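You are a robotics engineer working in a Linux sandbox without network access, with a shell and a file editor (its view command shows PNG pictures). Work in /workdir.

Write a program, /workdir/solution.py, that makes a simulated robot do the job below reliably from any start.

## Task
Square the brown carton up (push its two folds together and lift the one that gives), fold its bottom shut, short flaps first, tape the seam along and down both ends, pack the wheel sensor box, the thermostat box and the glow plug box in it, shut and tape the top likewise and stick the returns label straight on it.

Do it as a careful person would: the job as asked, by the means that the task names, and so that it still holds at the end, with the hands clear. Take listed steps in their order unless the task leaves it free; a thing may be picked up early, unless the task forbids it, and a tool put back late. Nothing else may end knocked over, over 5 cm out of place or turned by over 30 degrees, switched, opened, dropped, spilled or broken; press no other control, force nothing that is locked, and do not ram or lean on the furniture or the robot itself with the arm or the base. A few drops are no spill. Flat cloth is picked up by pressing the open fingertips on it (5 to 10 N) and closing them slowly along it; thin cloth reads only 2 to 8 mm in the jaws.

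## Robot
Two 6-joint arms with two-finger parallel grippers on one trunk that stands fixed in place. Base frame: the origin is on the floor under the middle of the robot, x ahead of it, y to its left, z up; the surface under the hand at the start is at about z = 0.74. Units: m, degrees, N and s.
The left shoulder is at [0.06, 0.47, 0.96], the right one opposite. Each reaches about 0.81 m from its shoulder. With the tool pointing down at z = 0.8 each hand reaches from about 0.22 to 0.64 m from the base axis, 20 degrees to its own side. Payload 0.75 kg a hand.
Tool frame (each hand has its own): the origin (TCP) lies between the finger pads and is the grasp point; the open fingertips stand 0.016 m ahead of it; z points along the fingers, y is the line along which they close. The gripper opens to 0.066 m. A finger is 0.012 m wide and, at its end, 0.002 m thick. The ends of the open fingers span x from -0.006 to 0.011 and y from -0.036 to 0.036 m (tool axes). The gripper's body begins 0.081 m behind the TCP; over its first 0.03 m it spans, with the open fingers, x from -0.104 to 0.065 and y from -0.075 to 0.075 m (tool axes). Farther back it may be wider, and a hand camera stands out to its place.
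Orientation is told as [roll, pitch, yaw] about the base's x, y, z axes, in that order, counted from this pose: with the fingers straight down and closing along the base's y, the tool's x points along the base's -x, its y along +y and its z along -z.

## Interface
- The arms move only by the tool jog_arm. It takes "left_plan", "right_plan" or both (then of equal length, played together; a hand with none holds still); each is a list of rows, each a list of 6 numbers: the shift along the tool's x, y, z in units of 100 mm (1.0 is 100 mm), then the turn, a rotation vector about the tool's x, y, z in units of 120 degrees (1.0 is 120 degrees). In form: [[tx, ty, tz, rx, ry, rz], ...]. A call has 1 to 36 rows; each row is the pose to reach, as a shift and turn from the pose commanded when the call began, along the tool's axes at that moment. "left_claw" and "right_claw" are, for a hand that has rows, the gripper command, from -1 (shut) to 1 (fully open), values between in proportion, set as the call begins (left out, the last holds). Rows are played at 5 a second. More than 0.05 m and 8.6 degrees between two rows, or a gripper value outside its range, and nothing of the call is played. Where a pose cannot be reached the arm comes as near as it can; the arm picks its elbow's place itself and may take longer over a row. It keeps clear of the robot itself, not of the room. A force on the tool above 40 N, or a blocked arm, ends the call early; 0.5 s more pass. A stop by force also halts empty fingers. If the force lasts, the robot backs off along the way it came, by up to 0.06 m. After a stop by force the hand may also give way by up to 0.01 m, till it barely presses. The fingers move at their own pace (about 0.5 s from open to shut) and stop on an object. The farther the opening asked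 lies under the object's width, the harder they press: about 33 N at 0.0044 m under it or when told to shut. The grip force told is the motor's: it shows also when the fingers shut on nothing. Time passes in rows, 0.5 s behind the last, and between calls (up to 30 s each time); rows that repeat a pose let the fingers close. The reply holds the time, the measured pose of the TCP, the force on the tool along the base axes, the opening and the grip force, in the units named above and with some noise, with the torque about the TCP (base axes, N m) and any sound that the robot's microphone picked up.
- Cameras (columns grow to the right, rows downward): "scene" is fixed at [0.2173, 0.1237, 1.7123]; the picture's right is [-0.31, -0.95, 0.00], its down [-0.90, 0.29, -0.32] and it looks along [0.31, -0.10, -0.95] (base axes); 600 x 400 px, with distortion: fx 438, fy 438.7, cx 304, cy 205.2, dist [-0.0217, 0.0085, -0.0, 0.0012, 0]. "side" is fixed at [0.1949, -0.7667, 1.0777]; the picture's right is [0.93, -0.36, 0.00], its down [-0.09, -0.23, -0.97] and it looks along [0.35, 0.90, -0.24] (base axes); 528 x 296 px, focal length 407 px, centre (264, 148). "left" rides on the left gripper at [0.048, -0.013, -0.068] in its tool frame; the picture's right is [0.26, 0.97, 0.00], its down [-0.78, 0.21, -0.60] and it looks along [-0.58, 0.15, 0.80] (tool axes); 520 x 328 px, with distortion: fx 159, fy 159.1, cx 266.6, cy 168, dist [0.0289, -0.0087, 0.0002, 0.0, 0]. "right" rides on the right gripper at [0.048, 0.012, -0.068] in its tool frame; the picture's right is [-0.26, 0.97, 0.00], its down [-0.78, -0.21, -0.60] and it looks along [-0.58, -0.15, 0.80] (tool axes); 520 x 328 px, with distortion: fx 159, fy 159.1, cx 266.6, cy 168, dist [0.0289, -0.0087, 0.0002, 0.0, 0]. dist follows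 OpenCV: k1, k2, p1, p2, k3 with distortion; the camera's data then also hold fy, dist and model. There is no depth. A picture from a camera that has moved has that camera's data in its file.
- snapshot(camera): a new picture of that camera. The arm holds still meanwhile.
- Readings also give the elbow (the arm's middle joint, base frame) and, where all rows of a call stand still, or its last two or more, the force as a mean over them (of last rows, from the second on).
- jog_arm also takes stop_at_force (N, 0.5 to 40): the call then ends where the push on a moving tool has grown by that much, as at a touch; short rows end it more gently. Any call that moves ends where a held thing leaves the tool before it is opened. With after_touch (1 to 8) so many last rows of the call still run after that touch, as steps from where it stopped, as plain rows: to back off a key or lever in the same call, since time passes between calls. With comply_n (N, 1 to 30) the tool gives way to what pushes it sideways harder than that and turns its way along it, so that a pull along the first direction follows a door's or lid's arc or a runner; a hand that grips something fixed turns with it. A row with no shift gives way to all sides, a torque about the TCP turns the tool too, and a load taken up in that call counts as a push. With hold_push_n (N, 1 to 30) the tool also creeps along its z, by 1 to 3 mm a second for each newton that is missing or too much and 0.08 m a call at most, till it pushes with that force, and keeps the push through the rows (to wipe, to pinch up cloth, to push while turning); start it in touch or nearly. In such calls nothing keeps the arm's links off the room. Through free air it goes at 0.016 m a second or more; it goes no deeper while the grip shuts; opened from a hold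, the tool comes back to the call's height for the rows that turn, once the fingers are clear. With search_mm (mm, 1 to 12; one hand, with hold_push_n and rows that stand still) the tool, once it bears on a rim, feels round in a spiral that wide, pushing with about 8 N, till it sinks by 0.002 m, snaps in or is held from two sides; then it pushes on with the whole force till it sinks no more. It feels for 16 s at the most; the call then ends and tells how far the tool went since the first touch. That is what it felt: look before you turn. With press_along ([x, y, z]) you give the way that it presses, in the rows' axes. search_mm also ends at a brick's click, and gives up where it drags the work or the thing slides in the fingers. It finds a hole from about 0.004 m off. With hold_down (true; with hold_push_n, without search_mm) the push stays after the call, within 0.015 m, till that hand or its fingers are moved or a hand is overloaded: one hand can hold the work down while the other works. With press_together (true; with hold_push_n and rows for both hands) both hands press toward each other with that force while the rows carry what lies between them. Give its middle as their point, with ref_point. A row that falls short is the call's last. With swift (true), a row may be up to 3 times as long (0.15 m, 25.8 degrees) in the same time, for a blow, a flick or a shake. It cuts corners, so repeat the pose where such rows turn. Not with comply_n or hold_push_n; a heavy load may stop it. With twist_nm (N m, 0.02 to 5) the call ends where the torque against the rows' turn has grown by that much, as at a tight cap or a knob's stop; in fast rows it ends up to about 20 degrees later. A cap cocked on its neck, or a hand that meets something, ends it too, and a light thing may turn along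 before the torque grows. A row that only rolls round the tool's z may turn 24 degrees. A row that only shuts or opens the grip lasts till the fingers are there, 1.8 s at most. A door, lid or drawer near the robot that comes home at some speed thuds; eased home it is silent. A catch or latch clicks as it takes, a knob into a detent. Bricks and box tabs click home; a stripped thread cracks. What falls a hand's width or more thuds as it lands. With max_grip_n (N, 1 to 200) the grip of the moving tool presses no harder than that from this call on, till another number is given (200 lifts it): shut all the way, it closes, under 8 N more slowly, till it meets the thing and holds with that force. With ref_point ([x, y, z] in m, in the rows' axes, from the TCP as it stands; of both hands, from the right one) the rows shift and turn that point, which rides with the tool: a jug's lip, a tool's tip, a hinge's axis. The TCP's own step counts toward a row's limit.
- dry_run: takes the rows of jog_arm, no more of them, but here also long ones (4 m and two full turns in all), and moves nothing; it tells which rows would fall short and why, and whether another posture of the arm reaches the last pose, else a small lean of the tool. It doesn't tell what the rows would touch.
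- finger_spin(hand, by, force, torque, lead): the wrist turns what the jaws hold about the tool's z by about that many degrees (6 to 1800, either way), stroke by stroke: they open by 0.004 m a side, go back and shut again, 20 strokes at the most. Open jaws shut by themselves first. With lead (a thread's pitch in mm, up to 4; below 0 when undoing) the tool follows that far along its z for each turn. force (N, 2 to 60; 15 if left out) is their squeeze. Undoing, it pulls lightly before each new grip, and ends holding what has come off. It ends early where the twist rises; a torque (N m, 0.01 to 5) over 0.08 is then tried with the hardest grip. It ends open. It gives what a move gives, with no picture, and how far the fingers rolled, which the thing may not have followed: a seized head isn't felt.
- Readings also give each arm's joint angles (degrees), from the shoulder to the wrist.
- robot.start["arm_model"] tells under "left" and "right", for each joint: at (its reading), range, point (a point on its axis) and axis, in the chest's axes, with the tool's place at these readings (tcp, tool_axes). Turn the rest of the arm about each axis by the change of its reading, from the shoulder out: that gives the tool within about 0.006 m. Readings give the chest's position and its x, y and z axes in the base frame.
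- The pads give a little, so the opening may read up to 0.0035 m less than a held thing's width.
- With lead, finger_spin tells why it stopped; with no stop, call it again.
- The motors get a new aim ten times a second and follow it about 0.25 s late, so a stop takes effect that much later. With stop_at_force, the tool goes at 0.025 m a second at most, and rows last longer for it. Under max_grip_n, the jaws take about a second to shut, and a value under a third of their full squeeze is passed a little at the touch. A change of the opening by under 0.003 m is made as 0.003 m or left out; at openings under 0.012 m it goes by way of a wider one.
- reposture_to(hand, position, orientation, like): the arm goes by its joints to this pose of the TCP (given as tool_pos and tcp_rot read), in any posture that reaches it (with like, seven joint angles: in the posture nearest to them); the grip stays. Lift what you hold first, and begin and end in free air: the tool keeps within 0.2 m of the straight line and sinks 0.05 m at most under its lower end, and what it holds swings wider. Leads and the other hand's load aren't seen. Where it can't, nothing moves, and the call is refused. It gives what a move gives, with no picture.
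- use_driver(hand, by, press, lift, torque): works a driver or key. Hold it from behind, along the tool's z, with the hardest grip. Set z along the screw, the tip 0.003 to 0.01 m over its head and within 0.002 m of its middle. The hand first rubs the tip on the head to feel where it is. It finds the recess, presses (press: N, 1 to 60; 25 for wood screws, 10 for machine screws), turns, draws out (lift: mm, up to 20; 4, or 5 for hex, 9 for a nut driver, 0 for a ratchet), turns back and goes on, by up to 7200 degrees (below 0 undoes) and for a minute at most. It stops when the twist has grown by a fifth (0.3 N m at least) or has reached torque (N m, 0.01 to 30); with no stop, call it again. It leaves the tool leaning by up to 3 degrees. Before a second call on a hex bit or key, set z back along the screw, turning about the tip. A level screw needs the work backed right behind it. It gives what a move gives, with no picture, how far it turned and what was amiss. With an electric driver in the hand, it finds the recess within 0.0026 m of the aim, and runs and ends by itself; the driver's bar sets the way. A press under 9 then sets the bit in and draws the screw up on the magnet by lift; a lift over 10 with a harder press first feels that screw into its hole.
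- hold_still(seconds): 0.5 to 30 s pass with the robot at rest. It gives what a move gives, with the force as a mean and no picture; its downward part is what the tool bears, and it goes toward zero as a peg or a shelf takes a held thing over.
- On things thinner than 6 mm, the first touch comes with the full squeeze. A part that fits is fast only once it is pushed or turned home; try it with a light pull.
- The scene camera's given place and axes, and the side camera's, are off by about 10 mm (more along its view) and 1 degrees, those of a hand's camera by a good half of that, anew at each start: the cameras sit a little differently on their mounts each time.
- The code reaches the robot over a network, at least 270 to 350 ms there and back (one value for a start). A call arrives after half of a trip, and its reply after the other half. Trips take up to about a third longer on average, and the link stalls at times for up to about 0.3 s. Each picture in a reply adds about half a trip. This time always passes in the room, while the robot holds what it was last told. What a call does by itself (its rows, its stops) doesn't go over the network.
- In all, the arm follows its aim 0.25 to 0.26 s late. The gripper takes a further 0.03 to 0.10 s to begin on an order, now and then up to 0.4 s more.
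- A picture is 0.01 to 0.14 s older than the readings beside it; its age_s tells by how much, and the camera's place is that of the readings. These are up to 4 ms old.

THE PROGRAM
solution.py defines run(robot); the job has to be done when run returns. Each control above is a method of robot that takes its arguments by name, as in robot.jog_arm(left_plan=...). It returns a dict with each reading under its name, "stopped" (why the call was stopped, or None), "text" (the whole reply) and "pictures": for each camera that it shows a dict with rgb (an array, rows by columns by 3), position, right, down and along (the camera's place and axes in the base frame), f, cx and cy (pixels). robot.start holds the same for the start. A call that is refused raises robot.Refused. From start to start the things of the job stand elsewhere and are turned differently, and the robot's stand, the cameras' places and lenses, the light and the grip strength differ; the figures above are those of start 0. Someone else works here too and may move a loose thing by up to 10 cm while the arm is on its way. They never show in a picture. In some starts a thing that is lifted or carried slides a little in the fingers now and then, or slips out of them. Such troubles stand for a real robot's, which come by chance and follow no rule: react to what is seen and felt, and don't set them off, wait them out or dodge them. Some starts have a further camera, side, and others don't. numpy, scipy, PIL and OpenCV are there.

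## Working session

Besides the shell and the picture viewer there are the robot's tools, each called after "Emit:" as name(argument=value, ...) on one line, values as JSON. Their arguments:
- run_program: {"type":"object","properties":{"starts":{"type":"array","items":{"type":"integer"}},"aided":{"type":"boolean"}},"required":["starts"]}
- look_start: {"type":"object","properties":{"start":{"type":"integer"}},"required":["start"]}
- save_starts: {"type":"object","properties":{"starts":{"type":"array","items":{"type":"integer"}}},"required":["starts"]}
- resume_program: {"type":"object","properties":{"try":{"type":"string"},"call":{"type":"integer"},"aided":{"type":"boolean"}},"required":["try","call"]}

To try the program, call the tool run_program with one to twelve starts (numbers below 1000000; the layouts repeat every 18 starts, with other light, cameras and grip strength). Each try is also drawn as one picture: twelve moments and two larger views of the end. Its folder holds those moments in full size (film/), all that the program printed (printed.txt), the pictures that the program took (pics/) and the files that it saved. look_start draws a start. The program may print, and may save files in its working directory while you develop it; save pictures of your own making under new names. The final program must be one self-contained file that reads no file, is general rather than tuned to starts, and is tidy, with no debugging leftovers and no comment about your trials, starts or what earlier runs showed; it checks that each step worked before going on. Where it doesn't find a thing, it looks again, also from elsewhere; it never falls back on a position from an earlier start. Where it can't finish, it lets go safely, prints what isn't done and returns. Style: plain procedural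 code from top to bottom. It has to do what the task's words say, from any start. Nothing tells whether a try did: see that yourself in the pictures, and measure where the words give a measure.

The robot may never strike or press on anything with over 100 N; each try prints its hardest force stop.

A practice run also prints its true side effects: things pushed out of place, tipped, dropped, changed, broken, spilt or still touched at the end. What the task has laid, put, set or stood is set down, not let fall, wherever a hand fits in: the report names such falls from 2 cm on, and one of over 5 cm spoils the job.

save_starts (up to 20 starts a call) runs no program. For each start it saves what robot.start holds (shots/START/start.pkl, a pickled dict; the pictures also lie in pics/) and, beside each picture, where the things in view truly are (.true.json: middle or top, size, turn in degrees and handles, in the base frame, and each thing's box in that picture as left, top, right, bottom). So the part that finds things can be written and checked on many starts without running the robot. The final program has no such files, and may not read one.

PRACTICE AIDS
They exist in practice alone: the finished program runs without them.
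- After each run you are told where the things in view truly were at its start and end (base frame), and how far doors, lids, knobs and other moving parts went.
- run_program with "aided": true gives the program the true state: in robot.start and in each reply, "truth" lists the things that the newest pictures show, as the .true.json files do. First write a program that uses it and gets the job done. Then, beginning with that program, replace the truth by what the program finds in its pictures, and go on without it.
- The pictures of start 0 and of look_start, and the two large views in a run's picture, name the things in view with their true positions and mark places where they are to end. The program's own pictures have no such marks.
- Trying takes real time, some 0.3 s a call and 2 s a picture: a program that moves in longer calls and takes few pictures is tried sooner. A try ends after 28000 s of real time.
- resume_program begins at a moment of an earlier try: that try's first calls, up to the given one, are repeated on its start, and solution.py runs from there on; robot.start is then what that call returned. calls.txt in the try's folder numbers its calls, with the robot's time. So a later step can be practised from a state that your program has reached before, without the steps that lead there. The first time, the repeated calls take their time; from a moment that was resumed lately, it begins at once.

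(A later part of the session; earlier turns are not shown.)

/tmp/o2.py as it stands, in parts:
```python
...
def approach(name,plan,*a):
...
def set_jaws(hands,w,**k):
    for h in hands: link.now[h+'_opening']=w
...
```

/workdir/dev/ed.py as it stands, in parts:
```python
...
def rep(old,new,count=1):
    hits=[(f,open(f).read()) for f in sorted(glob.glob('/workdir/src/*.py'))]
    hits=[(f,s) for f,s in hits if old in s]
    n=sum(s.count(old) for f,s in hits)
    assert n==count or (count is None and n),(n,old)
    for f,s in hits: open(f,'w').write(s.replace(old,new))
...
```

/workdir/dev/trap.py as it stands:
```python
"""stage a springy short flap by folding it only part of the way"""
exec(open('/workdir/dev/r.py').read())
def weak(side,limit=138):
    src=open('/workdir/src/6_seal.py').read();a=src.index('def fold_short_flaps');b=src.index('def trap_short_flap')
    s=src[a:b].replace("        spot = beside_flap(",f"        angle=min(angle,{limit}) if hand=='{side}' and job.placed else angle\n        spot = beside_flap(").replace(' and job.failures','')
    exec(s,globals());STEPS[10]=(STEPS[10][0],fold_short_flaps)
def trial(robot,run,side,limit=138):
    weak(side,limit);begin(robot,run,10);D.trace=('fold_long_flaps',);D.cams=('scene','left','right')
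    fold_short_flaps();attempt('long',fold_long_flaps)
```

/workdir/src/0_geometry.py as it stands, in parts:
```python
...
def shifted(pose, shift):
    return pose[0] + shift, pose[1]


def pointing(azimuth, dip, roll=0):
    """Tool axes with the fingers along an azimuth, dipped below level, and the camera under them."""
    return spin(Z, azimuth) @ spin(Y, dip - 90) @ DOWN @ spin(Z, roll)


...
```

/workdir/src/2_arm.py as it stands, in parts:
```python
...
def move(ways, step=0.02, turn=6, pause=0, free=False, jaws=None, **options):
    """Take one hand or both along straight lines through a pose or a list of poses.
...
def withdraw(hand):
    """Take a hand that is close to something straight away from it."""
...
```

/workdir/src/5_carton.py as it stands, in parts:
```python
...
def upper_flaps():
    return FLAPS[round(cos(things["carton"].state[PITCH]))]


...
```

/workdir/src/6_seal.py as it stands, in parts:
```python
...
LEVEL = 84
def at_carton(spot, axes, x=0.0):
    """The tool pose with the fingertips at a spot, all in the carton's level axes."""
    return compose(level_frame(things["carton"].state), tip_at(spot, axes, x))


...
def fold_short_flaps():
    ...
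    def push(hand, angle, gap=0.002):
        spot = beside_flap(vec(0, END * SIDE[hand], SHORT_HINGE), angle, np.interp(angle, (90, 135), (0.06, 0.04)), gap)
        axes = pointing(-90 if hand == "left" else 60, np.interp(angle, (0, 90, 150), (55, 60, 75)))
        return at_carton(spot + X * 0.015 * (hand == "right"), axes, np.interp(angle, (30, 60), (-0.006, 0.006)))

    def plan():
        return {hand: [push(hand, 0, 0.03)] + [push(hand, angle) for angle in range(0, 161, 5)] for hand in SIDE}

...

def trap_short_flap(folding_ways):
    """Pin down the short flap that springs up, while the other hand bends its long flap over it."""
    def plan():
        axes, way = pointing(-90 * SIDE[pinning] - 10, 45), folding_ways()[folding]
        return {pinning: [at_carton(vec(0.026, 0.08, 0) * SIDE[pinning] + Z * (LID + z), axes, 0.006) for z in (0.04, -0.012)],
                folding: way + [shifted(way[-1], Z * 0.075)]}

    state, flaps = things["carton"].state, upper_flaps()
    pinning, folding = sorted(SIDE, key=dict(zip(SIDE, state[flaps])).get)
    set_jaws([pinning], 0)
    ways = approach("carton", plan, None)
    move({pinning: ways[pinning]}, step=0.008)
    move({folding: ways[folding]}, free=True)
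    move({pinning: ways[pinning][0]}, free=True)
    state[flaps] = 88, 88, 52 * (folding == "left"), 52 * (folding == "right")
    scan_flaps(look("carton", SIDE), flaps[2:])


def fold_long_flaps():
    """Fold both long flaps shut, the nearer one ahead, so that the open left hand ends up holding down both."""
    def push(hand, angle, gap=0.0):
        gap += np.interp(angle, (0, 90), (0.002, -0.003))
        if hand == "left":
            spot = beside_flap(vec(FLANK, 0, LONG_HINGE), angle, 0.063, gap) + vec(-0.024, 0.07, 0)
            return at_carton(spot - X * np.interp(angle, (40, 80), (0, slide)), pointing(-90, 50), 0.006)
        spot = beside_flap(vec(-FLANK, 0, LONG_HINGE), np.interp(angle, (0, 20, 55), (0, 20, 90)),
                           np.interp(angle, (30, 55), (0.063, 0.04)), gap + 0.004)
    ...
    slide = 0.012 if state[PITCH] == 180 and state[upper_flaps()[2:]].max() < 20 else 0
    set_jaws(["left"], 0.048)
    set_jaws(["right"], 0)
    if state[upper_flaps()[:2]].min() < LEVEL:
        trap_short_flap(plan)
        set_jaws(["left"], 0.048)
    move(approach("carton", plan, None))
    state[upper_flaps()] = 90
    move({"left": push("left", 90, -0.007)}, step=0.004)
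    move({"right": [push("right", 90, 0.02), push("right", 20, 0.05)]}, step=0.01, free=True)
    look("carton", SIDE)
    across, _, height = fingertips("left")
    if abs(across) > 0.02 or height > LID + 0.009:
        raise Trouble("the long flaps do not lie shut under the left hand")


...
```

```bash
cd /workdir; cat dev/ed.py; python3 - <<'E'
p='src/6_seal.py';s=open(p).read()
a=s.index('def trap_short_flap');b=s.index('def fold_long_flaps')
s=s[:a]+'''def pin_short_flap(hand):
    """Hold down the short flap at a hand's end, clear of the long flap that the other hand folds."""
    def plan():
        spot, axes = vec(0.026, 0.08, 0) * SIDE[hand], pointing(-90 * SIDE[hand] - 10, 45)
        return {hand: [at_carton(spot + Z * (LID + height), axes, 0.006) for height in (0.04, -0.012)]}

    move(approach("carton", plan, 0), step=0.008)


'''+s[b:]
old=s[s.index('    def plan():\n        return {hand: [shifted(push(hand, 0, 0.02), Z * 0.05)'):s.index('    move({"left": push("left", 90, -0.007)}')]
new='''    def fold(hands, last):
        def plan():
            return {hand: [shifted(push(hand, 0, 0.02), Z * 0.05), push(hand, 0, 0.02)]
                    + [push(hand, angle) for angle in range(0, last + 1, 5)] for hand in hands}

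        for hand in hands:
            withdraw(hand)
            set_jaws([hand], 0.048 * (hand == "left"))
        move(approach("carton", plan, None))

    state, flaps = things["carton"].state, upper_flaps()
    # An empty carton slides a little before its unbroken creases give.
    slide = 0.012 if state[PITCH] == 180 and state[flaps[2:]].max() < 20 else 0
    if state[flaps[:2]].min() >= LEVEL:
        fold(SIDE, 90)
    else:
        pinning, folding = sorted(SIDE, key=dict(zip(SIDE, state[flaps])).get)
        pin_short_flap(pinning)
        fold([folding], 55)
        state[flaps] = 88, 88, 55 * (folding == "left"), 90 * (folding == "right")
        fold([pinning], 55)
        move({"left": [push("left", angle) for angle in range(60, 91, 5)]})
    state[flaps] = 90
'''
s=s.replace(old,new)
open(p,'w').write(s)
E
sed -i "s/def trap_short_flap/def pin_short_flap/" dev/trap.py; cat solution.py; sed -n 48,105p src/6_seal.py
```

```text
import glob
def rep(old,new,count=1):
    hits=[(f,open(f).read()) for f in sorted(glob.glob('/workdir/src/*.py'))]
    hits=[(f,s) for f,s in hits if old in s]
    n=sum(s.count(old) for f,s in hits)
    assert n==count or (count is None and n),(n,old)
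    for f,s in hits: open(f,'w').write(s.replace(old,new))
def func(name,new):
    """replace a top-level function"""
    import re
    for f in sorted(glob.glob('/workdir/src/*.py')):
        s=open(f).read();m=re.search(rf'^def {name}\(.*?(?=^\n\n\S|\Z)',s,re.S|re.M)
        if m:
            open(f,'w').write(s[:m.start()]+(new.strip('\n')+'\n'+s[m.end():] if new else s[m.end()+2:]));return
    raise KeyError(name)
exec(open('/workdir/dev/trap.py').read())
def run(robot): trial(robot,'154_start609','left')


def pin_short_flap(hand):
    """Hold down the short flap at a hand's end, clear of the long flap that the other hand folds."""
    def plan():
        spot, axes = vec(0.026, 0.08, 0) * SIDE[hand], pointing(-90 * SIDE[hand] - 10, 45)
        return {hand: [at_carton(spot + Z * (LID + height), axes, 0.006) for height in (0.04, -0.012)]}

    move(approach("carton", plan, 0), step=0.008)


def fold_long_flaps():
    """Fold both long flaps shut, the nearer one ahead, so that the open left hand ends up holding down both."""
    def push(hand, angle, gap=0.0):
        gap += np.interp(angle, (0, 90), (0.002, -0.003))
        if hand == "left":
            spot = beside_flap(vec(FLANK, 0, LONG_HINGE), angle, 0.063, gap) + vec(-0.024, 0.07, 0)
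            return at_carton(spot - X * np.interp(angle, (40, 80), (0, slide)), pointing(-90, 50), 0.006)
        spot = beside_flap(vec(-FLANK, 0, LONG_HINGE), np.interp(angle, (0, 20, 55), (0, 20, 90)),
                           np.interp(angle, (30, 55), (0.063, 0.04)), gap + 0.004)
        return at_carton(spot + Y * 0.07, pointing(0, 45))

    def fold(hands, last):
        def plan():
            return {hand: [shifted(push(hand, 0, 0.02), Z * 0.05), push(hand, 0, 0.02)]
                    + [push(hand, angle) for angle in range(0, last + 1, 5)] for hand in hands}

        for hand in hands:
            withdraw(hand)
            set_jaws([hand], 0.048 * (hand == "left"))
        move(approach("carton", plan, None))

    state, flaps = things["carton"].state, upper_flaps()
    # An empty carton slides a little before its unbroken creases give.
    slide = 0.012 if state[PITCH] == 180 and state[flaps[2:]].max() < 20 else 0
    if state[flaps[:2]].min() >= LEVEL:
        fold(SIDE, 90)
    else:
        pinning, folding = sorted(SIDE, key=dict(zip(SIDE, state[flaps])).get)
        pin_short_flap(pinning)
        fold([folding], 55)
        state[flaps] = 88, 88, 55 * (folding == "left"), 90 * (folding == "right")
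        fold([pinning], 55)
        move({"left": [push("left", angle) for angle in range(60, 91, 5)]})
    state[flaps] = 90
    move({"left": push("left", 90, -0.007)}, step=0.004)
    move({"right": [push("right", 90, 0.02), push("right", 20, 0.05)]}, step=0.01, free=True)
    look("carton", SIDE)
    across, _, height = fingertips("left")
    if abs(across) > 0.02 or height > LID + 0.009:
        raise Trouble("the long flaps do not lie shut under the left hand")


def raising_path(gun, lean=0):
    """Postures that grip the lying gun and tip it up on its roller, the wrist bending in the arm's own plane."""
    start, axes = compose(gun, GUN_GRIP)
    across = unit(np.cross(Z, start - shoulder("right")))
    foot = (vec(0, 0, 0.029) - GUN_GRIP[0]) @ GUN_GRIP[1]
```

Emit:
resume_program(try="154_start609", call=381, aided=true)

```text
start 609: the program ran to its end; ended at 1113 s after 83 calls; force stops 0; side effects: returns carton back top is still touched; returns carton front top is still touched; picture: runs/172_start609/film.png
truly, at the start (base frame, m): wheel sensor box middle [0.404, 0.362, 0.758], turned 173.0 degrees; brown carton inside top [0.435, 0.065, 0.828], turned -90.0 degrees; thermostat box middle [0.462, 0.237, 0.76], turned 87.0 degrees; glow plug box middle [0.627, 0.277, 0.754], turned -83.0 degrees; returns label middle [0.405, -0.33, 0.815], turned -90.0 degrees; brown carton left bottom flap middle [0.39, 0.1, 0.749], turned to 0.0 degrees (shut 90.0, open 0.0); brown carton front bottom flap middle [0.386, 0.065, 0.742], turned to 0.0 degrees (shut 90.0, open 0.0); brown carton left wall middle [0.48, 0.1, 0.749], turned to 2.0 degrees (shut 90.0, open 0.0); brown carton back bottom flap middle [0.386, -0.105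, 0.752], turned to 0.0 degrees (shut 90.0, open 0.0); brown carton right bottom flap middle [0.39, -0.14, 0.745], turned to -0.0 degrees (shut 90.0, open 0.0); brown carton left top flap middle [0.57, 0.1, 0.749], turned to 0.0 degrees (shut 90.0, open 0.0); brown carton front top flap middle [0.574, 0.065, 0.742], turned to 0.0 degrees (shut 90.0, open 0.0); brown carton back wall middle [0.48, -0.105, 0.752], turned to 178.0 degrees (shut 90.0, open 0.0); brown carton back top flap middle [0.574, -0.105, 0.752], turned to 0.0 degrees (shut 90.0, open 0.0); label feeder middle [0.431, -0.33, 0.777], turned -90.0 degrees
truly, at the end (base frame, m): brown carton middle [0.5, 0.004, 0.792], turned -53.0 degrees; returns label middle [0.405, -0.33, 0.815], turned -90.0 degrees; brown carton left top flap middle [0.386, 0.014, 0.839], turned to 90.0 degrees (shut 90.0, open 0.0); brown carton left wall middle [0.359, 0.048, 0.792], turned to 88.2 degrees (shut 90.0, open 0.0); brown carton front top flap middle [0.466, -0.021, 0.843], turned to 90.3 degrees (shut 90.0, open 0.0); brown carton back top flap middle [0.399, -0.078, 0.843], turned to 90.3 degrees (shut 90.0, open 0.0); brown carton back wall middle [0.364, -0.103, 0.792], turned to 91.8 degrees (shut 90.0, open 0.0); brown carton back bottom flap middle [0.399, -0.078, 0.742], turned to 90.0 degrees (shut 90.0, open 0.0); brown carton right top flap middle [0.478, -0.114, 0.839], turned to 90.0 degrees (shut 90.0, open 0.0); brown carton right wall middle [0.505, -0.147, 0.792], turned to 88.2 degrees (shut 90.0, open 0.0); label feeder middle [0.431, -0.33, 0.777], turned -90.0 degrees
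truly, parts that move: brown carton left bottom flap turns from 90 (shut) to 0 (open) degrees: 0 at the start, 0 to 89.8 on the way, 89.7 at the end; brown carton front bottom flap turns from 90 (shut) to 0 (open) degrees: 0 at the start, 0 to 90.1 on the way, 90 at the end; brown carton left wall turns from 90 (shut) to 0 (open) degrees: 2 at the start, 2 to 88.2 on the way, 88.2 at the end; brown carton back bottom flap turns from 90 (shut) to 0 (open) degrees: 0 at the start, 0 to 90.1 on the way, 90 at the end; brown carton right bottom flap turns from 90 (shut) to 0 (open) degrees: -0 at the start, -0 to 89.8 on the way, 89.7 at the end; brown carton left top flap turns from 90 (shut) to 0 (open) degrees: 0 at the start, 0 to 133.1 on the way, 90 at the end; brown carton front top flap turns from 90 (shut) to 0 (open) degrees: 0 at the start, -0.9 to 90.3 on the way, 90.3 at the end; brown carton back wall turns from 90 (shut) to 0 (open) degrees: 178 at the start, 91.8 to 178 on the way, 91.8 at the end
```

```bash
cd /workdir; cut -c1-220 runs/172_start609/log.txt | grep -v "^\[...\]   \. .*swing" | tail -40; sed -i "s/'left'/'right'/" solution.py; cat solution.py
```

```text
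[382] look carton s 0.83 (430,-51,792) 0 360 39 90 90/90/90/90 -1/1/-2/-1 | true (421,-54,792) 0 360 38 88 90/?/90/90 1/-1/-1/-1 2s
[383]   . approach:130>set_jaws:370 lF=(8,-13,2) o=0.0
[385]   . approach:130>set_jaws:370 rF=(1,1,1) o=0.0
[389] look carton slr 0.79 (428,-48,792) 0 360 39 88 90/90/90/90 0/-1/-2/-1 | true (421,-54,792) 0 360 38 88 90/90/?/? 1/-1/-1/-1 2s
[390]   .  lF=(-3,5,4) o=0.0 rF=(-15,-3,6) o=0.0
[391]   . 
[392]   .  lF=(4,-7,-1) o=0.0 rF=(-10,-4,-2) o=0.0
[395] look carton slr 0.73 (429,-48,792) 0 360 39 87 90/90/90/90 93/93/-1/-2 | true (422,-53,792) 0 360 38 88 90/?/?/? 81/89/-1/-1 2s
[395] scan (429,-48,792) 0 360 39 87 90/90/90/90 78/90/-1/-2 | true (422,-53,792) 0 360 38 88 90/?/?/? 81/89/-1/-1
[399]      true  true (422,-53,792) 0 360 38 88 90/?/?/? 81/89/-1/-1 ltip=(401,27,892) rtip=(523,-142,921)
[401] look carton sl 0.87 (429,-48,792) 0 360 39 88 90/90/90/90 80/90/-2/-2 | true (422,-53,792) 0 360 38 88 90/?/?/? 81/89/-1/-1 2s
[402]   . fold_long_flaps:87>pin_short_flap:56 lF=(-4,6,17) o=0.0
[405]      true  true (424,-55,792) 0 360 38 88 90/?/?/? 81/89/-1/-1 ltip=(406,25,856) rtip=(523,-142,921)
[406]   . fold_long_flaps:88>fold:77>set_jaws:370 rF=(-10,-4,-1) o=0.0
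[409]      true  true (424,-55,792) 0 360 38 88 90/?/?/? 81/89/-1/-1 ltip=(407,25,856) rtip=(523,-142,921)
[413]      true  true (424,-55,792) 0 360 38 88 90/?/?/? 81/89/-1/-1 ltip=(407,25,856) rtip=(366,36,1050)
[417]      true  true (424,-55,792) 0 360 38 88 90/?/?/? 81/89/-1/-1 ltip=(407,25,856) rtip=(410,-1,1036)
[421]      true  true (424,-55,792) 0 360 38 88 90/?/?/? 81/89/-1/-1 ltip=(407,25,856) rtip=(298,-63,957)
[423] look carton sr 0.79 (430,-50,792) 0 360 40 89 90/90/90/90 80/90/-2/-2 | true (424,-55,792) 0 360 38 88 90/?/?/? 81/89/-1/-1 2s
[424]   . fold_long_flaps:88>fold:78 rF=(-0,-1,14) o=0.0
[427]      true  true (432,-49,792) 0 360 37 88 90/?/?/? 103/89/59/1 ltip=(404,28,839) rtip=(352,-20,866)
[428]   . fold_long_flaps:90>fold:76>withdraw:353 lF=(5,-6,-5) o=0.0
[431]      true  true (432,-49,792) 0 360 37 88 90/?/?/? 87/89/61/1 ltip=(383,58,870) rtip=(351,-20,864)
[432]   . fold_long_flaps:90>fold:77>set_jaws:370 lF=(4,-6,-4) o=48.1
[435]      true  true (432,-49,792) 0 360 37 88 90/?/?/? 87/89/62/1 ltip=(383,59,871) rtip=(351,-21,863)
[436]   . fold_long_flaps:90>fold:78>approach:130>travel:359>withdraw:353 lF=(6,-5,-4) o=48.1
[439]      true  true (432,-49,792) 0 360 37 88 90/?/?/? 87/89/62/1 ltip=(338,58,892) rtip=(351,-21,863)
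[443]      true  true (432,-49,792) 0 360 37 88 90/90/?/90 87/89/62/1 ltip=(455,56,959) rtip=(351,-21,863)
[445] look carton sl 0.79 (438,-44,792) 0 360 38 89 90/90/90/90 88/88/0/90 | true (432,-49,792) 0 360 37 88 90/90/?/90 87/89/62/1 2s
[446]   . fold_long_flaps:90>fold:78 lF=(3,3,7) o=48.6
[449]      true  true (432,-50,792) 0 360 37 88 90/90/?/90 89/89/64/52 ltip=(412,16,890) rtip=(351,-21,862)
[450]   . fold_long_flaps:91 lF=(2,1,12) o=47.6
[453]      true  true (432,-50,792) 0 360 37 88 ?/90/90/? 90/90/85/86 ltip=(402,5,858) rtip=(348,-23,852)
[454]   . fold_long_flaps:93 lF=(1,3,13) o=47.6
[457]      true  true (432,-50,792) 0 360 37 88 ?/?/90/? 90/90/90/90 ltip=(402,5,851) rtip=(348,-24,850)
[458]   . fold_long_flaps:94 rF=(3,7,-4) o=0.0
[461]      true  true (432,-50,792) 0 360 37 88 ?/?/90/? 90/90/90/90 ltip=(402,5,851) rtip=(302,-62,919)
[464] look carton slr 0.78 (439,-44,792) 0 360 38 89 90/90/90/90 90/90/90/90 | true (432,-50,792) 0 360 37 88 ?/?/90/? 90/90/90/90 2s
exec(open('/workdir/dev/trap.py').read())
def run(robot): trial(robot,'154_start609','right')
```

Emit:
resume_program(try="154_start609", call=381, aided=true)

```text
start 609: the program ran to its end; ended at 1133 s after 96 calls; force stops 0; side effects: returns carton back top is still touched; picture: runs/173_start609/film.png
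truly, at the start (base frame, m): wheel sensor box middle [0.404, 0.362, 0.758], turned 173.0 degrees; brown carton inside top [0.435, 0.065, 0.828], turned -90.0 degrees; thermostat box middle [0.462, 0.237, 0.76], turned 87.0 degrees; glow plug box middle [0.627, 0.277, 0.754], turned -83.0 degrees; returns label middle [0.405, -0.33, 0.815], turned -90.0 degrees; brown carton left bottom flap middle [0.39, 0.1, 0.749], turned to 0.0 degrees (shut 90.0, open 0.0); brown carton front bottom flap middle [0.386, 0.065, 0.742], turned to 0.0 degrees (shut 90.0, open 0.0); brown carton left wall middle [0.48, 0.1, 0.749], turned to 2.0 degrees (shut 90.0, open 0.0); brown carton back bottom flap middle [0.386, -0.105, 0.752], turned to 0.0 degrees (shut 90.0, open 0.0); brown carton right bottom flap middle [0.39, -0.14, 0.745], turned to -0.0 degrees (shut 90.0, open 0.0); brown carton left top flap middle [0.57, 0.1, 0.749], turned to 0.0 degrees (shut 90.0, open 0.0); brown carton front top flap middle [0.574, 0.065, 0.742], turned to 0.0 degrees (shut 90.0, open 0.0); brown carton back wall middle [0.48, -0.105, 0.752], turned to 178.0 degrees (shut 90.0, open 0.0); brown carton back top flap middle [0.574, -0.105, 0.752], turned to 0.0 degrees (shut 90.0, open 0.0); label feeder middle [0.431, -0.33, 0.777], turned -90.0 degrees
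truly, at the end (base frame, m): brown carton middle [0.472, 0.017, 0.799], turned -43.0 degrees; wheel sensor box middle [0.377, -0.088, 0.766], turned 140.0 degrees; brown carton inside top [0.414, -0.045, 0.751], turned -43.0 degrees; thermostat box middle [0.454, -0.012, 0.771], turned -45.0 degrees; glow plug box middle [0.416, -0.051, 0.764], turned -44.0 degrees; returns label middle [0.405, -0.33, 0.815], turned -90.0 degrees; brown carton left top flap middle [0.356, 0.006, 0.84], turned to 92.7 degrees (shut 90.0, open 0.0); brown carton back top flap middle [0.348, -0.119, 0.885], turned to -10.0 degrees (shut 90.0, open 0.0); brown carton back wall middle [0.355, -0.111, 0.793], turned to 91.0 degrees (shut 90.0, open 0.0); brown carton left wall middle [0.325, 0.036, 0.795], turned to 89.0 degrees (shut 90.0, open 0.0); brown carton front top flap middle [0.455, -0.001, 0.886], turned to 30.6 degrees (shut 90.0, open 0.0); brown carton left bottom flap middle [0.358, 0.008, 0.748], turned to 89.7 degrees (shut 90.0, open 0.0); brown carton right top flap middle [0.469, -0.103, 0.848], turned to 83.7 degrees (shut 90.0, open 0.0); brown carton back bottom flap middle [0.386, -0.079, 0.743], turned to 90.0 degrees (shut 90.0, open 0.0); brown carton right bottom flap middle [0.472, -0.1, 0.749], turned to 89.7 degrees (shut 90.0, open 0.0); brown carton right wall middle [0.502, -0.131, 0.796], turned to 89.0 degrees (shut 90.0, open 0.0)
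truly, parts that move: brown carton left bottom flap turns from 90 (shut) to 0 (open) degrees: 0 at the start, 0 to 89.8 on the way, 89.7 at the end; brown carton front bottom flap turns from 90 (shut) to 0 (open) degrees: 0 at the start, 0 to 90.1 on the way, 90 at the end; brown carton left wall turns from 90 (shut) to 0 (open) degrees: 2 at the start, 2 to 89 on the way, 89 at the end; brown carton back bottom flap turns from 90 (shut) to 0 (open) degrees: 0 at the start, 0 to 90.1 on the way, 90 at the end; brown carton right bottom flap turns from 90 (shut) to 0 (open) degrees: -0 at the start, -0 to 89.8 on the way, 89.7 at the end; brown carton left top flap turns from 90 (shut) to 0 (open) degrees: 0 at the start, 0 to 152.4 on the way, 92.7 at the end; brown carton front top flap turns from 90 (shut) to 0 (open) degrees: 0 at the start, -0.9 to 30.6 on the way, 30.6 at the end; brown carton back wall turns from 90 (shut) to 0 (open) degrees: 178 at the start, 91 to 178 on the way, 91 at the end
[477] Trouble while long: the carton is not seen where it should be.
```

```bash
cd /workdir; cut -c1-220 runs/173_start609/log.txt | grep -v "^\[...\]   \. .*swing" | tail -42
```

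```text
[390]   .  lF=(11,-14,-0) o=0.0 rF=(-10,-3,4) o=0.0
[391]   . 
[392]   .  lF=(5,-6,-2) o=0.0 rF=(-10,-4,-2) o=0.0
[395] look carton slr 0.77 (429,-48,792) 0 360 39 87 90/90/90/90 93/93/-1/-1 | true (422,-53,792) 0 360 38 88 90/90/?/? 93/79/-1/-1 2s
[395] scan (429,-48,792) 0 360 39 87 90/90/90/90 94/78/-1/-1 | true (422,-53,792) 0 360 38 88 90/90/?/? 93/79/-1/-1
[399]      true  true (422,-53,792) 0 360 38 88 90/90/?/? 93/79/-1/-1 ltip=(345,54,921) rtip=(455,-123,888)
[401] look carton sr 0.82 (428,-48,792) 0 360 39 87 90/90/90/90 94/79/-2/-2 | true (422,-53,792) 0 360 38 88 90/90/?/? 93/79/-1/-1 2s
[402]   . fold_long_flaps:87>pin_short_flap:56 rF=(1,-3,21) o=0.0
[405]      true  true (422,-53,792) 0 360 38 88 90/90/?/? 93/79/1/-1 ltip=(345,54,921) rtip=(461,-120,858)
[406]   . fold_long_flaps:88>fold:77>set_jaws:370 lF=(4,-7,-2) o=47.6
[409]      true  true (422,-53,792) 0 360 38 88 90/90/?/? 93/79/1/-1 ltip=(344,55,921) rtip=(461,-120,858)
[413]      true  true (422,-53,792) 0 360 38 88 90/90/?/90 93/79/1/-1 ltip=(452,58,961) rtip=(461,-120,858)
[415] look carton sl 0.83 (429,-48,792) 0 360 40 88 90/90/90/90 94/79/-1/-1 | true (422,-53,792) 0 360 38 88 90/90/?/90 93/79/1/-1 2s
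[416]   . fold_long_flaps:88>fold:78 lF=(8,13,17) o=49.7
[419]      true  true (421,-54,792) 0 360 38 88 90/90/?/90 93/81/1/28 ltip=(421,23,903) rtip=(462,-120,858)
[420]   . fold_long_flaps:90>fold:76>withdraw:353 rF=(0,1,-4) o=0.0
[423]      true  true (398,-78,792) 0 360 49 88 90/90/?/? 93/81/1/14 ltip=(397,8,885) rtip=(474,-153,873)
[424]   . fold_long_flaps:90>fold:77>set_jaws:370 rF=(-0,0,-4) o=0.0
[427]      true  true (398,-78,792) 0 360 49 88 90/90/?/? 93/81/1/14 ltip=(397,8,884) rtip=(475,-154,873)
[431]      true  true (398,-78,792) 0 360 49 88 90/90/?/? 93/81/1/14 ltip=(397,8,884) rtip=(380,37,1145)
[435]      true  true (397,-78,792) 0 360 49 88 90/90/?/? 93/81/1/14 ltip=(397,8,884) rtip=(424,2,1131)
[439]      true  true (398,-78,792) 0 360 49 88 90/90/?/? 93/81/1/14 ltip=(397,8,884) rtip=(296,-67,955)
[441] look carton sr 0.67 (405,-73,792) 0 360 51 89 90/90/90/90 88/88/55/0 | true (398,-78,792) 0 360 49 88 90/90/?/? 93/81/1/14 2s
[445]      true  true (398,-78,792) 0 360 49 88 90/90/?/90 93/81/1/14 ltip=(397,8,884) rtip=(282,-37,1021)
[449]      true  true (398,-78,792) 0 360 49 88 90/90/?/90 93/81/1/14 ltip=(397,8,884) rtip=(244,-50,976)
[453]      true  true (398,-78,792) 0 360 49 88 90/90/?/? 93/81/1/14 ltip=(397,8,884) rtip=(279,-117,955)
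[455] look carton sr 0.69 (406,-73,792) 0 360 51 89 90/90/90/90 88/88/57/0 | true (398,-78,792) 0 360 49 88 90/90/?/? 93/81/1/14 2s
[456]   . fold_long_flaps:90>fold:78 rF=(-6,-7,0) o=0.0
[459]      true  true (411,-52,792) 0 360 43 89 90/90/90/? 93/83/2/27 ltip=(418,26,882) rtip=(314,-66,842)
[460]   . fold_long_flaps:91 lF=(-4,9,22) o=46.0
[463]      true  true (414,-48,792) 0 360 45 89 90/90/90/? 93/84/-12/31 ltip=(357,-40,873) rtip=(317,-68,841)
[464]   . fold_long_flaps:93 lF=(-3,9,26) o=45.2
[467]      true  true (414,-48,793) 0 360 45 89 90/90/90/? 93/84/-13/31 ltip=(358,-42,873) rtip=(317,-68,841)
[468]   . fold_long_flaps:94 rF=(4,6,-3) o=0.0
[471]      true  true (414,-47,796) 0 358 47 89 90/90/90/? 93/84/-10/31 ltip=(357,-43,872) rtip=(278,-119,921)
[474] look carton slr FAIL (406,-73,792) 0 360 51 89 90/90/90/90 90/90/90/90 | true (414,-47,796) 0 358 47 89 90/90/90/? 93/84/-10/31 2s
[474] look carton lsr FAIL (406,-73,792) 0 360 51 89 90/90/90/90 90/90/90/90 | true (414,-47,796) 0 358 47 89 90/90/90/? 93/84/-10/31 1s
[474] look carton rsl FAIL (406,-73,792) 0 360 51 89 90/90/90/90 90/90/90/90 | true (414,-47,796) 0 358 47 89 90/90/90/? 93/84/-10/31 1s
[474] raised at fold_long_flaps:95>look:67
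[474] == cp t474 t=1123
[477] state (406,-73,792) 0 360 51 89 90/90/90/90 90/90/90/90 | true (414,-47,796) 0 358 47 89 90/90/90/? 93/84/-10/31
[477] Trouble while long: the carton is not seen where it should be.
```

```bash
cd /workdir; cat dev/pk.py | head -30; python3 - <<'E'
import cv2,numpy as np
r='runs/173_start609/'
a=cv2.imread(r+'s403_scene.png')[80:330,220:560];a=cv2.resize(a,None,fx=2.6,fy=2.6,interpolation=cv2.INTER_CUBIC)
b=cv2.imread(r+'s404_left.png');c=cv2.imread(r+'s405_right.png')
bc=np.vstack([b,c]);h=max(a.shape[0],bc.shape[0])
o=np.zeros((h,a.shape[1]+bc.shape[1],3),np.uint8);o[:a.shape[0],:a.shape[1]]=a;o[:bc.shape[0],a.shape[1]:]=bc
cv2.imwrite('v/a.png',o)
E
grep -n "def pointing" -A8 src/*.py; grep -n "SPHERES\|def cover\|def gaps\|def room" -A12 src/2_arm.py | sed -n 1,120p
```

```text
"""pk.py RUN_startN width crop(x0,y0,x1,y1|-) calls... : montage of given snapshots"""
import sys,glob,os,cv2,numpy as np
def snaps(run):
    d=glob.glob(f'/workdir/runs/{run}*')[0]
    calls=[l.split() for l in open(d+'/calls.txt')]
    s=[c for c in calls if c[3]=='snapshot']
    pics=[f for f in sorted(glob.glob(d+'/pics/*.png')) if not os.path.basename(f).startswith('000')]
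    return {int(c[0]):f for c,f in zip(s,pics)},calls
if __name__=='__main__':
    S,_=snaps(sys.argv[1]);w=int(sys.argv[2]);ims=[]
    for n in map(int,sys.argv[4:]):
        im=cv2.imread(S[n])
        if sys.argv[3]!='-':
            x0,y0,x1,y1=map(int,sys.argv[3].split(','));im=im[y0:y1,x0:x1]
        im=cv2.resize(im,(w,w*2//3),interpolation=cv2.INTER_CUBIC);cv2.putText(im,f'{n} {os.path.basename(S[n])[:-4]}',(3,14),0,.5,(0,255,255),1);ims.append(im)
    n=1600//w
    while len(ims)%n: ims.append(ims[0]*0)
    cv2.imwrite('/workdir/v/a.png',np.vstack([np.hstack(ims[i:i+n]) for i in range(0,len(ims),n)]))
src/0_geometry.py:85:def pointing(azimuth, dip, roll=0):
src/0_geometry.py-86-    """Tool axes with the fingers along an azimuth, dipped below level, and the camera under them."""
src/0_geometry.py-87-    return spin(Z, azimuth) @ spin(Y, dip - 90) @ DOWN @ spin(Z, roll)
src/0_geometry.py-88-
src/0_geometry.py-89-
src/0_geometry.py-90-def tip_at(point, axes, x=0.0, y=0.0):
src/0_geometry.py-91-    """The tool pose that puts the spot (x, y) of the fingertips' plane on a point."""
src/0_geometry.py-92-    return point - axes @ vec(x, y, 0.016), axes
246:def gaps(hand, q, jaws=None, ignore=()):
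247-    """For many postures, the gap to each block around and to the robot, which judges its trunk by the readings."""
248-    middles, radii = balls(hand, q, jaws)
249-    around = [*FIXTURES, *[name for name in things if not things[name].holder]]
250-    found = [distance(middles, block) for name in around if name not in ignore for block in blocks(name)]
251-    found.append(distance(balls(hand, q - arm[hand].fix[:6], jaws)[0], TRUNK))
252-    found.append(norm(middles - shoulder(hand) + Z * 0.04, axis=2) - 0.11)
253-    for other in SIDE:
254-        if other != hand and other not in ignore:
255-            theirs, sizes = balls(other, meant_joints(other)[None])
256-            found.append((norm(middles[:, :, None] - theirs, axis=3) - sizes).min(axis=2) - 0.012)
257-    return (np.array(found) - radii).min(axis=2).T
258-
--
282:def room(hand, poses, jaws=None, touching=("carton",)):
283-    """How much room a hand has along some poses, apart from what it is meant to touch."""
284-    return best_posture(hand, poses, jaws, ("bench", *touching, *SIDE))[1]
285-
286-
287:def roomiest(hand, ways, jaws=None, touching=("carton",)):
288-    """The first of some ways that leaves a hand enough room, or else the best of them."""
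289-    return max(ways, key=lambda way: min(room(hand, way, jaws, touching), 0.008))
290-
291-
292-def between_postures(a, b, step):
293-    """Postures from a to b. Where the wrist passes through straight, it alone moves."""
294-    stops = [a, b]
295-    if a[4] * b[4] < 0:
296-        straight = a + (b - a) * a[4] / (a[4] - b[4])
297-        stops[1:1] = [straight + np.eye(6)[4] * np.clip(end[4], -8, 8) for end in (a, b)]
298-    return np.vstack([np.linspace(a, b, 2 + int(norm((b - a) * LEVERS) / step))[1:]
299-                      for a, b in zip(stops, stops[1:])])
```

View /workdir/v/a.png

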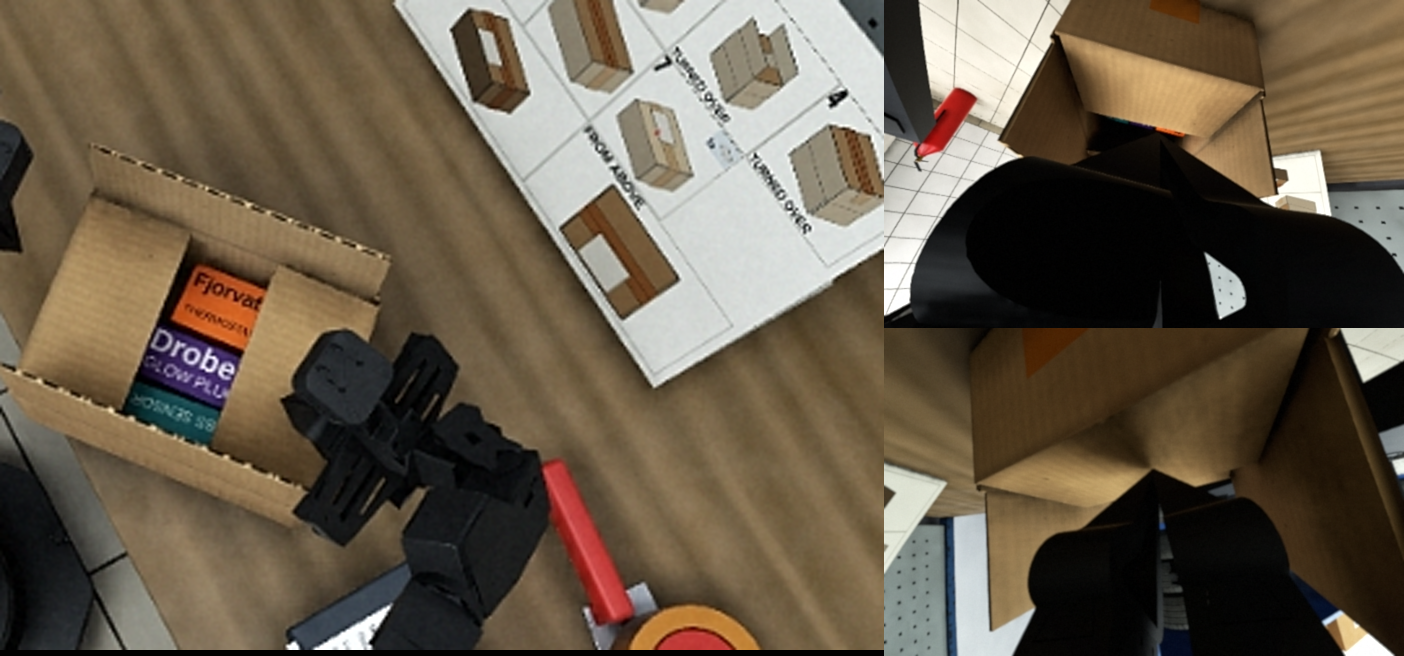

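```bash
cd /workdir; cat /tmp/o2.py; python3 - <<'E'
import sys;sys.path.insert(0,'dev')
from ed import rep
rep("spot, axes = vec(0.026, 0.08, 0) * SIDE[hand], pointing(-90 * SIDE[hand] - 10, 45)","spot, axes = vec(0.022, 0.098, 0) * SIDE[hand], pointing(-90 * SIDE[hand] - 5, 40)")
E
```

```text
exec(open('/workdir/dev/h.py').read())
class Stop(Exception): pass
def approach(name,plan,*a):
    ways=plan();pin=min(ways,key=lambda h:len(ways[h]));fo=max(ways,key=lambda h:len(ways[h]));Q={}
    for h,w in ways.items():
        q,r=best_posture(h,w,None,('bench','carton',*SIDE));print('  ',h,'room',round(r,4),end='')
        Q[h]=postures_along(h,w,q)
    N=gapnames()
    for k in (0,1):
        g=gaps(pin,Q[pin][k:k+1])[0];print(' pin',[(n,int(x*1000)) for n,x in zip(N,g) if x<.012 and n!='other'],end='')
    arm[pin].q=Q[pin][1]-arm[pin].fix[:6];print(' other',(gaps(fo,Q[fo])[:,-1]*1000).astype(int).min(),end='')
    st=things['carton'].state;i=upper_flaps()[3 if fo=='right' else 2];L=[]
    for a in range(0,91,15): st[i]=a;L.append(int(1000*gaps(pin,Q[pin][1:2])[0][N.index(f'carton{i-7}')]))
    print(' sweep',L,fmt((blocks('carton')[i-7].middle-st[:3])@level_frame(st)[1]))
    raise Stop
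def set_jaws(hands,w,**k):
    for h in hands: link.now[h+'_opening']=w
for run in ('154_start609','154_start303','154_start520','126_start312','141_start600'):
  for k in (0,1):
    restore(pickle.load(open(f'/workdir/runs/{run}/cp_11.pkl','rb')));things['carton'].state[upper_flaps()[k]]=78
    try: fold_long_flaps()
    except Stop: pass
```

Emit:
resume_program(try="154_start609", call=381, aided=true)

```text
start 609: the program ran to its end; ended at 1093 s after 63 calls; force stops 0; side effects: returns carton front top is still touched; picture: runs/174_start609/film.png
truly, at the start (base frame, m): wheel sensor box middle [0.404, 0.362, 0.758], turned 173.0 degrees; brown carton inside top [0.435, 0.065, 0.828], turned -90.0 degrees; thermostat box middle [0.462, 0.237, 0.76], turned 87.0 degrees; glow plug box middle [0.627, 0.277, 0.754], turned -83.0 degrees; returns label middle [0.405, -0.33, 0.815], turned -90.0 degrees; brown carton left bottom flap middle [0.39, 0.1, 0.749], turned to 0.0 degrees (shut 90.0, open 0.0); brown carton front bottom flap middle [0.386, 0.065, 0.742], turned to 0.0 degrees (shut 90.0, open 0.0); brown carton left wall middle [0.48, 0.1, 0.749], turned to 2.0 degrees (shut 90.0, open 0.0); brown carton back bottom flap middle [0.386, -0.105, 0.752], turned to 0.0 degrees (shut 90.0, open 0.0); brown carton right bottom flap middle [0.39, -0.14, 0.745], turned to -0.0 degrees (shut 90.0, open 0.0); brown carton left top flap middle [0.57, 0.1, 0.749], turned to 0.0 degrees (shut 90.0, open 0.0); brown carton front top flap middle [0.574, 0.065, 0.742], turned to 0.0 degrees (shut 90.0, open 0.0); brown carton back wall middle [0.48, -0.105, 0.752], turned to 178.0 degrees (shut 90.0, open 0.0); brown carton back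 top flap middle [0.574, -0.105, 0.752], turned to 0.0 degrees (shut 90.0, open 0.0); label feeder middle [0.431, -0.33, 0.777], turned -90.0 degrees
truly, at the end (base frame, m): brown carton middle [0.445, -0.009, 0.792], turned -35.0 degrees; wheel sensor box middle [0.368, -0.129, 0.765], turned 147.0 degrees; brown carton inside top [0.396, -0.08, 0.748], turned -35.0 degrees; thermostat box middle [0.431, -0.041, 0.765], turned -36.0 degrees; glow plug box middle [0.4, -0.086, 0.761], turned -36.0 degrees; returns label middle [0.405, -0.33, 0.815], turned -90.0 degrees; brown carton front top flap middle [0.444, -0.011, 0.886], turned to 3.0 degrees (shut 90.0, open 0.0); brown carton left top flap middle [0.334, -0.036, 0.837], turned to 93.4 degrees (shut 90.0, open 0.0); brown carton back top flap middle [0.35, -0.155, 0.886], turned to -0.7 degrees (shut 90.0, open 0.0); brown carton left wall middle [0.298, -0.012, 0.792], turned to 88.0 degrees (shut 90.0, open 0.0); brown carton left bottom flap middle [0.334, -0.036, 0.745], turned to 89.7 degrees (shut 90.0, open 0.0); brown carton front bottom flap middle [0.42, -0.045, 0.742], turned to 90.0 degrees (shut 90.0, open 0.0); brown carton right top flap middle [0.462, -0.129, 0.847], turned to 80.1 degrees (shut 90.0, open 0.0); brown carton back wall middle [0.351, -0.155, 0.792], turned to 92.0 degrees (shut 90.0, open 0.0); brown carton right bottom flap middle [0.462, -0.128, 0.745], turned to 89.7 degrees (shut 90.0, open 0.0); brown carton right wall middle [0.498, -0.152, 0.792], turned to 88.0 degrees (shut 90.0, open 0.0)
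truly, parts that move: brown carton left bottom flap turns from 90 (shut) to 0 (open) degrees: 0 at the start, 0 to 89.8 on the way, 89.7 at the end; brown carton front bottom flap turns from 90 (shut) to 0 (open) degrees: 0 at the start, 0 to 90.1 on the way, 90 at the end; brown carton left wall turns from 90 (shut) to 0 (open) degrees: 2 at the start, 2 to 88 on the way, 88 at the end; brown carton back bottom flap turns from 90 (shut) to 0 (open) degrees: 0 at the start, 0 to 90.1 on the way, 90.1 at the end; brown carton right bottom flap turns from 90 (shut) to 0 (open) degrees: -0 at the start, -0 to 89.8 on the way, 89.7 at the end; brown carton left top flap turns from 90 (shut) to 0 (open) degrees: 0 at the start, 0 to 153.2 on the way, 93.4 at the end; brown carton front top flap turns from 90 (shut) to 0 (open) degrees: 0 at the start, -0.9 to 6.7 on the way, 3 at the end; brown carton back wall turns from 90 (shut) to 0 (open) degrees: 178 at the start, 92 to 178 on the way, 92 at the end
[444] Trouble while long: the right hand has no room or reach for its work.
```

```bash
cd /workdir; cut -c1-220 runs/174_start609/log.txt | grep -v "^\[...\]   \. .*swing" | tail -26
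```

```text
[395] look carton slr 0.78 (429,-48,792) 0 360 39 87 90/90/90/90 93/93/-1/-2 | true (422,-53,792) 0 360 38 88 90/90/?/? 93/80/-1/-1 2s
[395] scan (429,-48,792) 0 360 39 87 90/90/90/90 94/78/-1/-2 | true (422,-53,792) 0 360 38 88 90/90/?/? 93/80/-1/-1
[399]      true  true (422,-53,792) 0 360 38 88 90/90/?/? 93/80/-1/-1 ltip=(345,53,921) rtip=(474,-135,894)
[401] look carton sr 0.84 (428,-48,792) 0 360 39 88 90/90/90/90 94/80/-2/-1 | true (422,-53,792) 0 360 38 88 90/90/?/? 93/80/-1/-1 2s
[402]   . fold_long_flaps:87>pin_short_flap:56 rF=(1,2,6) o=0.0
[405]      true  true (422,-53,792) 0 360 38 88 90/90/?/? 93/108/-1/-1 ltip=(345,53,921) rtip=(466,-133,839)
[406]   . fold_long_flaps:88>fold:77>set_jaws:370 lF=(5,-7,-1) o=47.6
[409]      true  true (422,-53,792) 0 360 38 88 90/90/?/? 93/108/-1/-1 ltip=(344,55,921) rtip=(466,-133,839)
[413]      true  true (422,-53,792) 0 360 38 88 90/90/?/90 93/108/-1/-1 ltip=(453,57,961) rtip=(466,-132,839)
[415] look carton sl 0.80 (429,-48,792) 0 360 39 88 90/90/90/90 94/80/-2/-1 | true (422,-53,792) 0 360 38 88 ?/90/?/90 93/108/-1/-1 2s
[416]   . fold_long_flaps:88>fold:78 lF=(4,1,6) o=48.1
[419]      true  true (402,-76,792) 0 360 52 88 90/90/?/90 93/107/-1/7 ltip=(403,12,887) rtip=(466,-133,837)
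[420]   . fold_long_flaps:90>fold:76>withdraw:353 rF=(-0,0,-4) o=0.0
[423]      true  true (398,-82,792) 0 360 55 88 90/90/?/90 93/80/-1/3 ltip=(397,8,883) rtip=(479,-153,879)
[424]   . fold_long_flaps:90>fold:77>set_jaws:370 rF=(0,1,-4) o=0.0
[427]      true  true (398,-82,792) 0 360 55 88 90/90/?/90 93/80/-1/3 ltip=(397,8,883) rtip=(479,-153,880)
[431]      true  true (398,-82,792) 0 360 55 88 90/90/?/90 93/80/-1/3 ltip=(397,8,883) rtip=(375,48,1153)
[435]      true  true (398,-82,792) 0 360 55 88 90/90/?/90 93/80/-1/3 ltip=(397,8,883) rtip=(419,12,1138)
[439]      true  true (398,-82,792) 0 360 55 88 90/90/?/90 93/80/-1/3 ltip=(397,8,883) rtip=(296,-66,955)
[441] look carton sr 0.64 (406,-77,792) 0 360 57 89 90/90/90/90 88/88/57/-1 | true (398,-82,792) 0 360 55 88 90/90/?/90 93/80/-1/3 2s
[441] NO POSTURE right -inf
[441]    9 (316,-86,895) (56,9,125,46,1,-47) trunk 0.087
[441] raised at fold_long_flaps:90>fold:78>approach:130
[441] == cp t441 t=1086
[444] state (406,-77,792) 0 360 57 89 90/90/90/90 88/88/57/-1 | true (398,-82,792) 0 360 55 88 90/90/?/90 93/80/-1/3
[444] Trouble while long: the right hand has no room or reach for its work.
```

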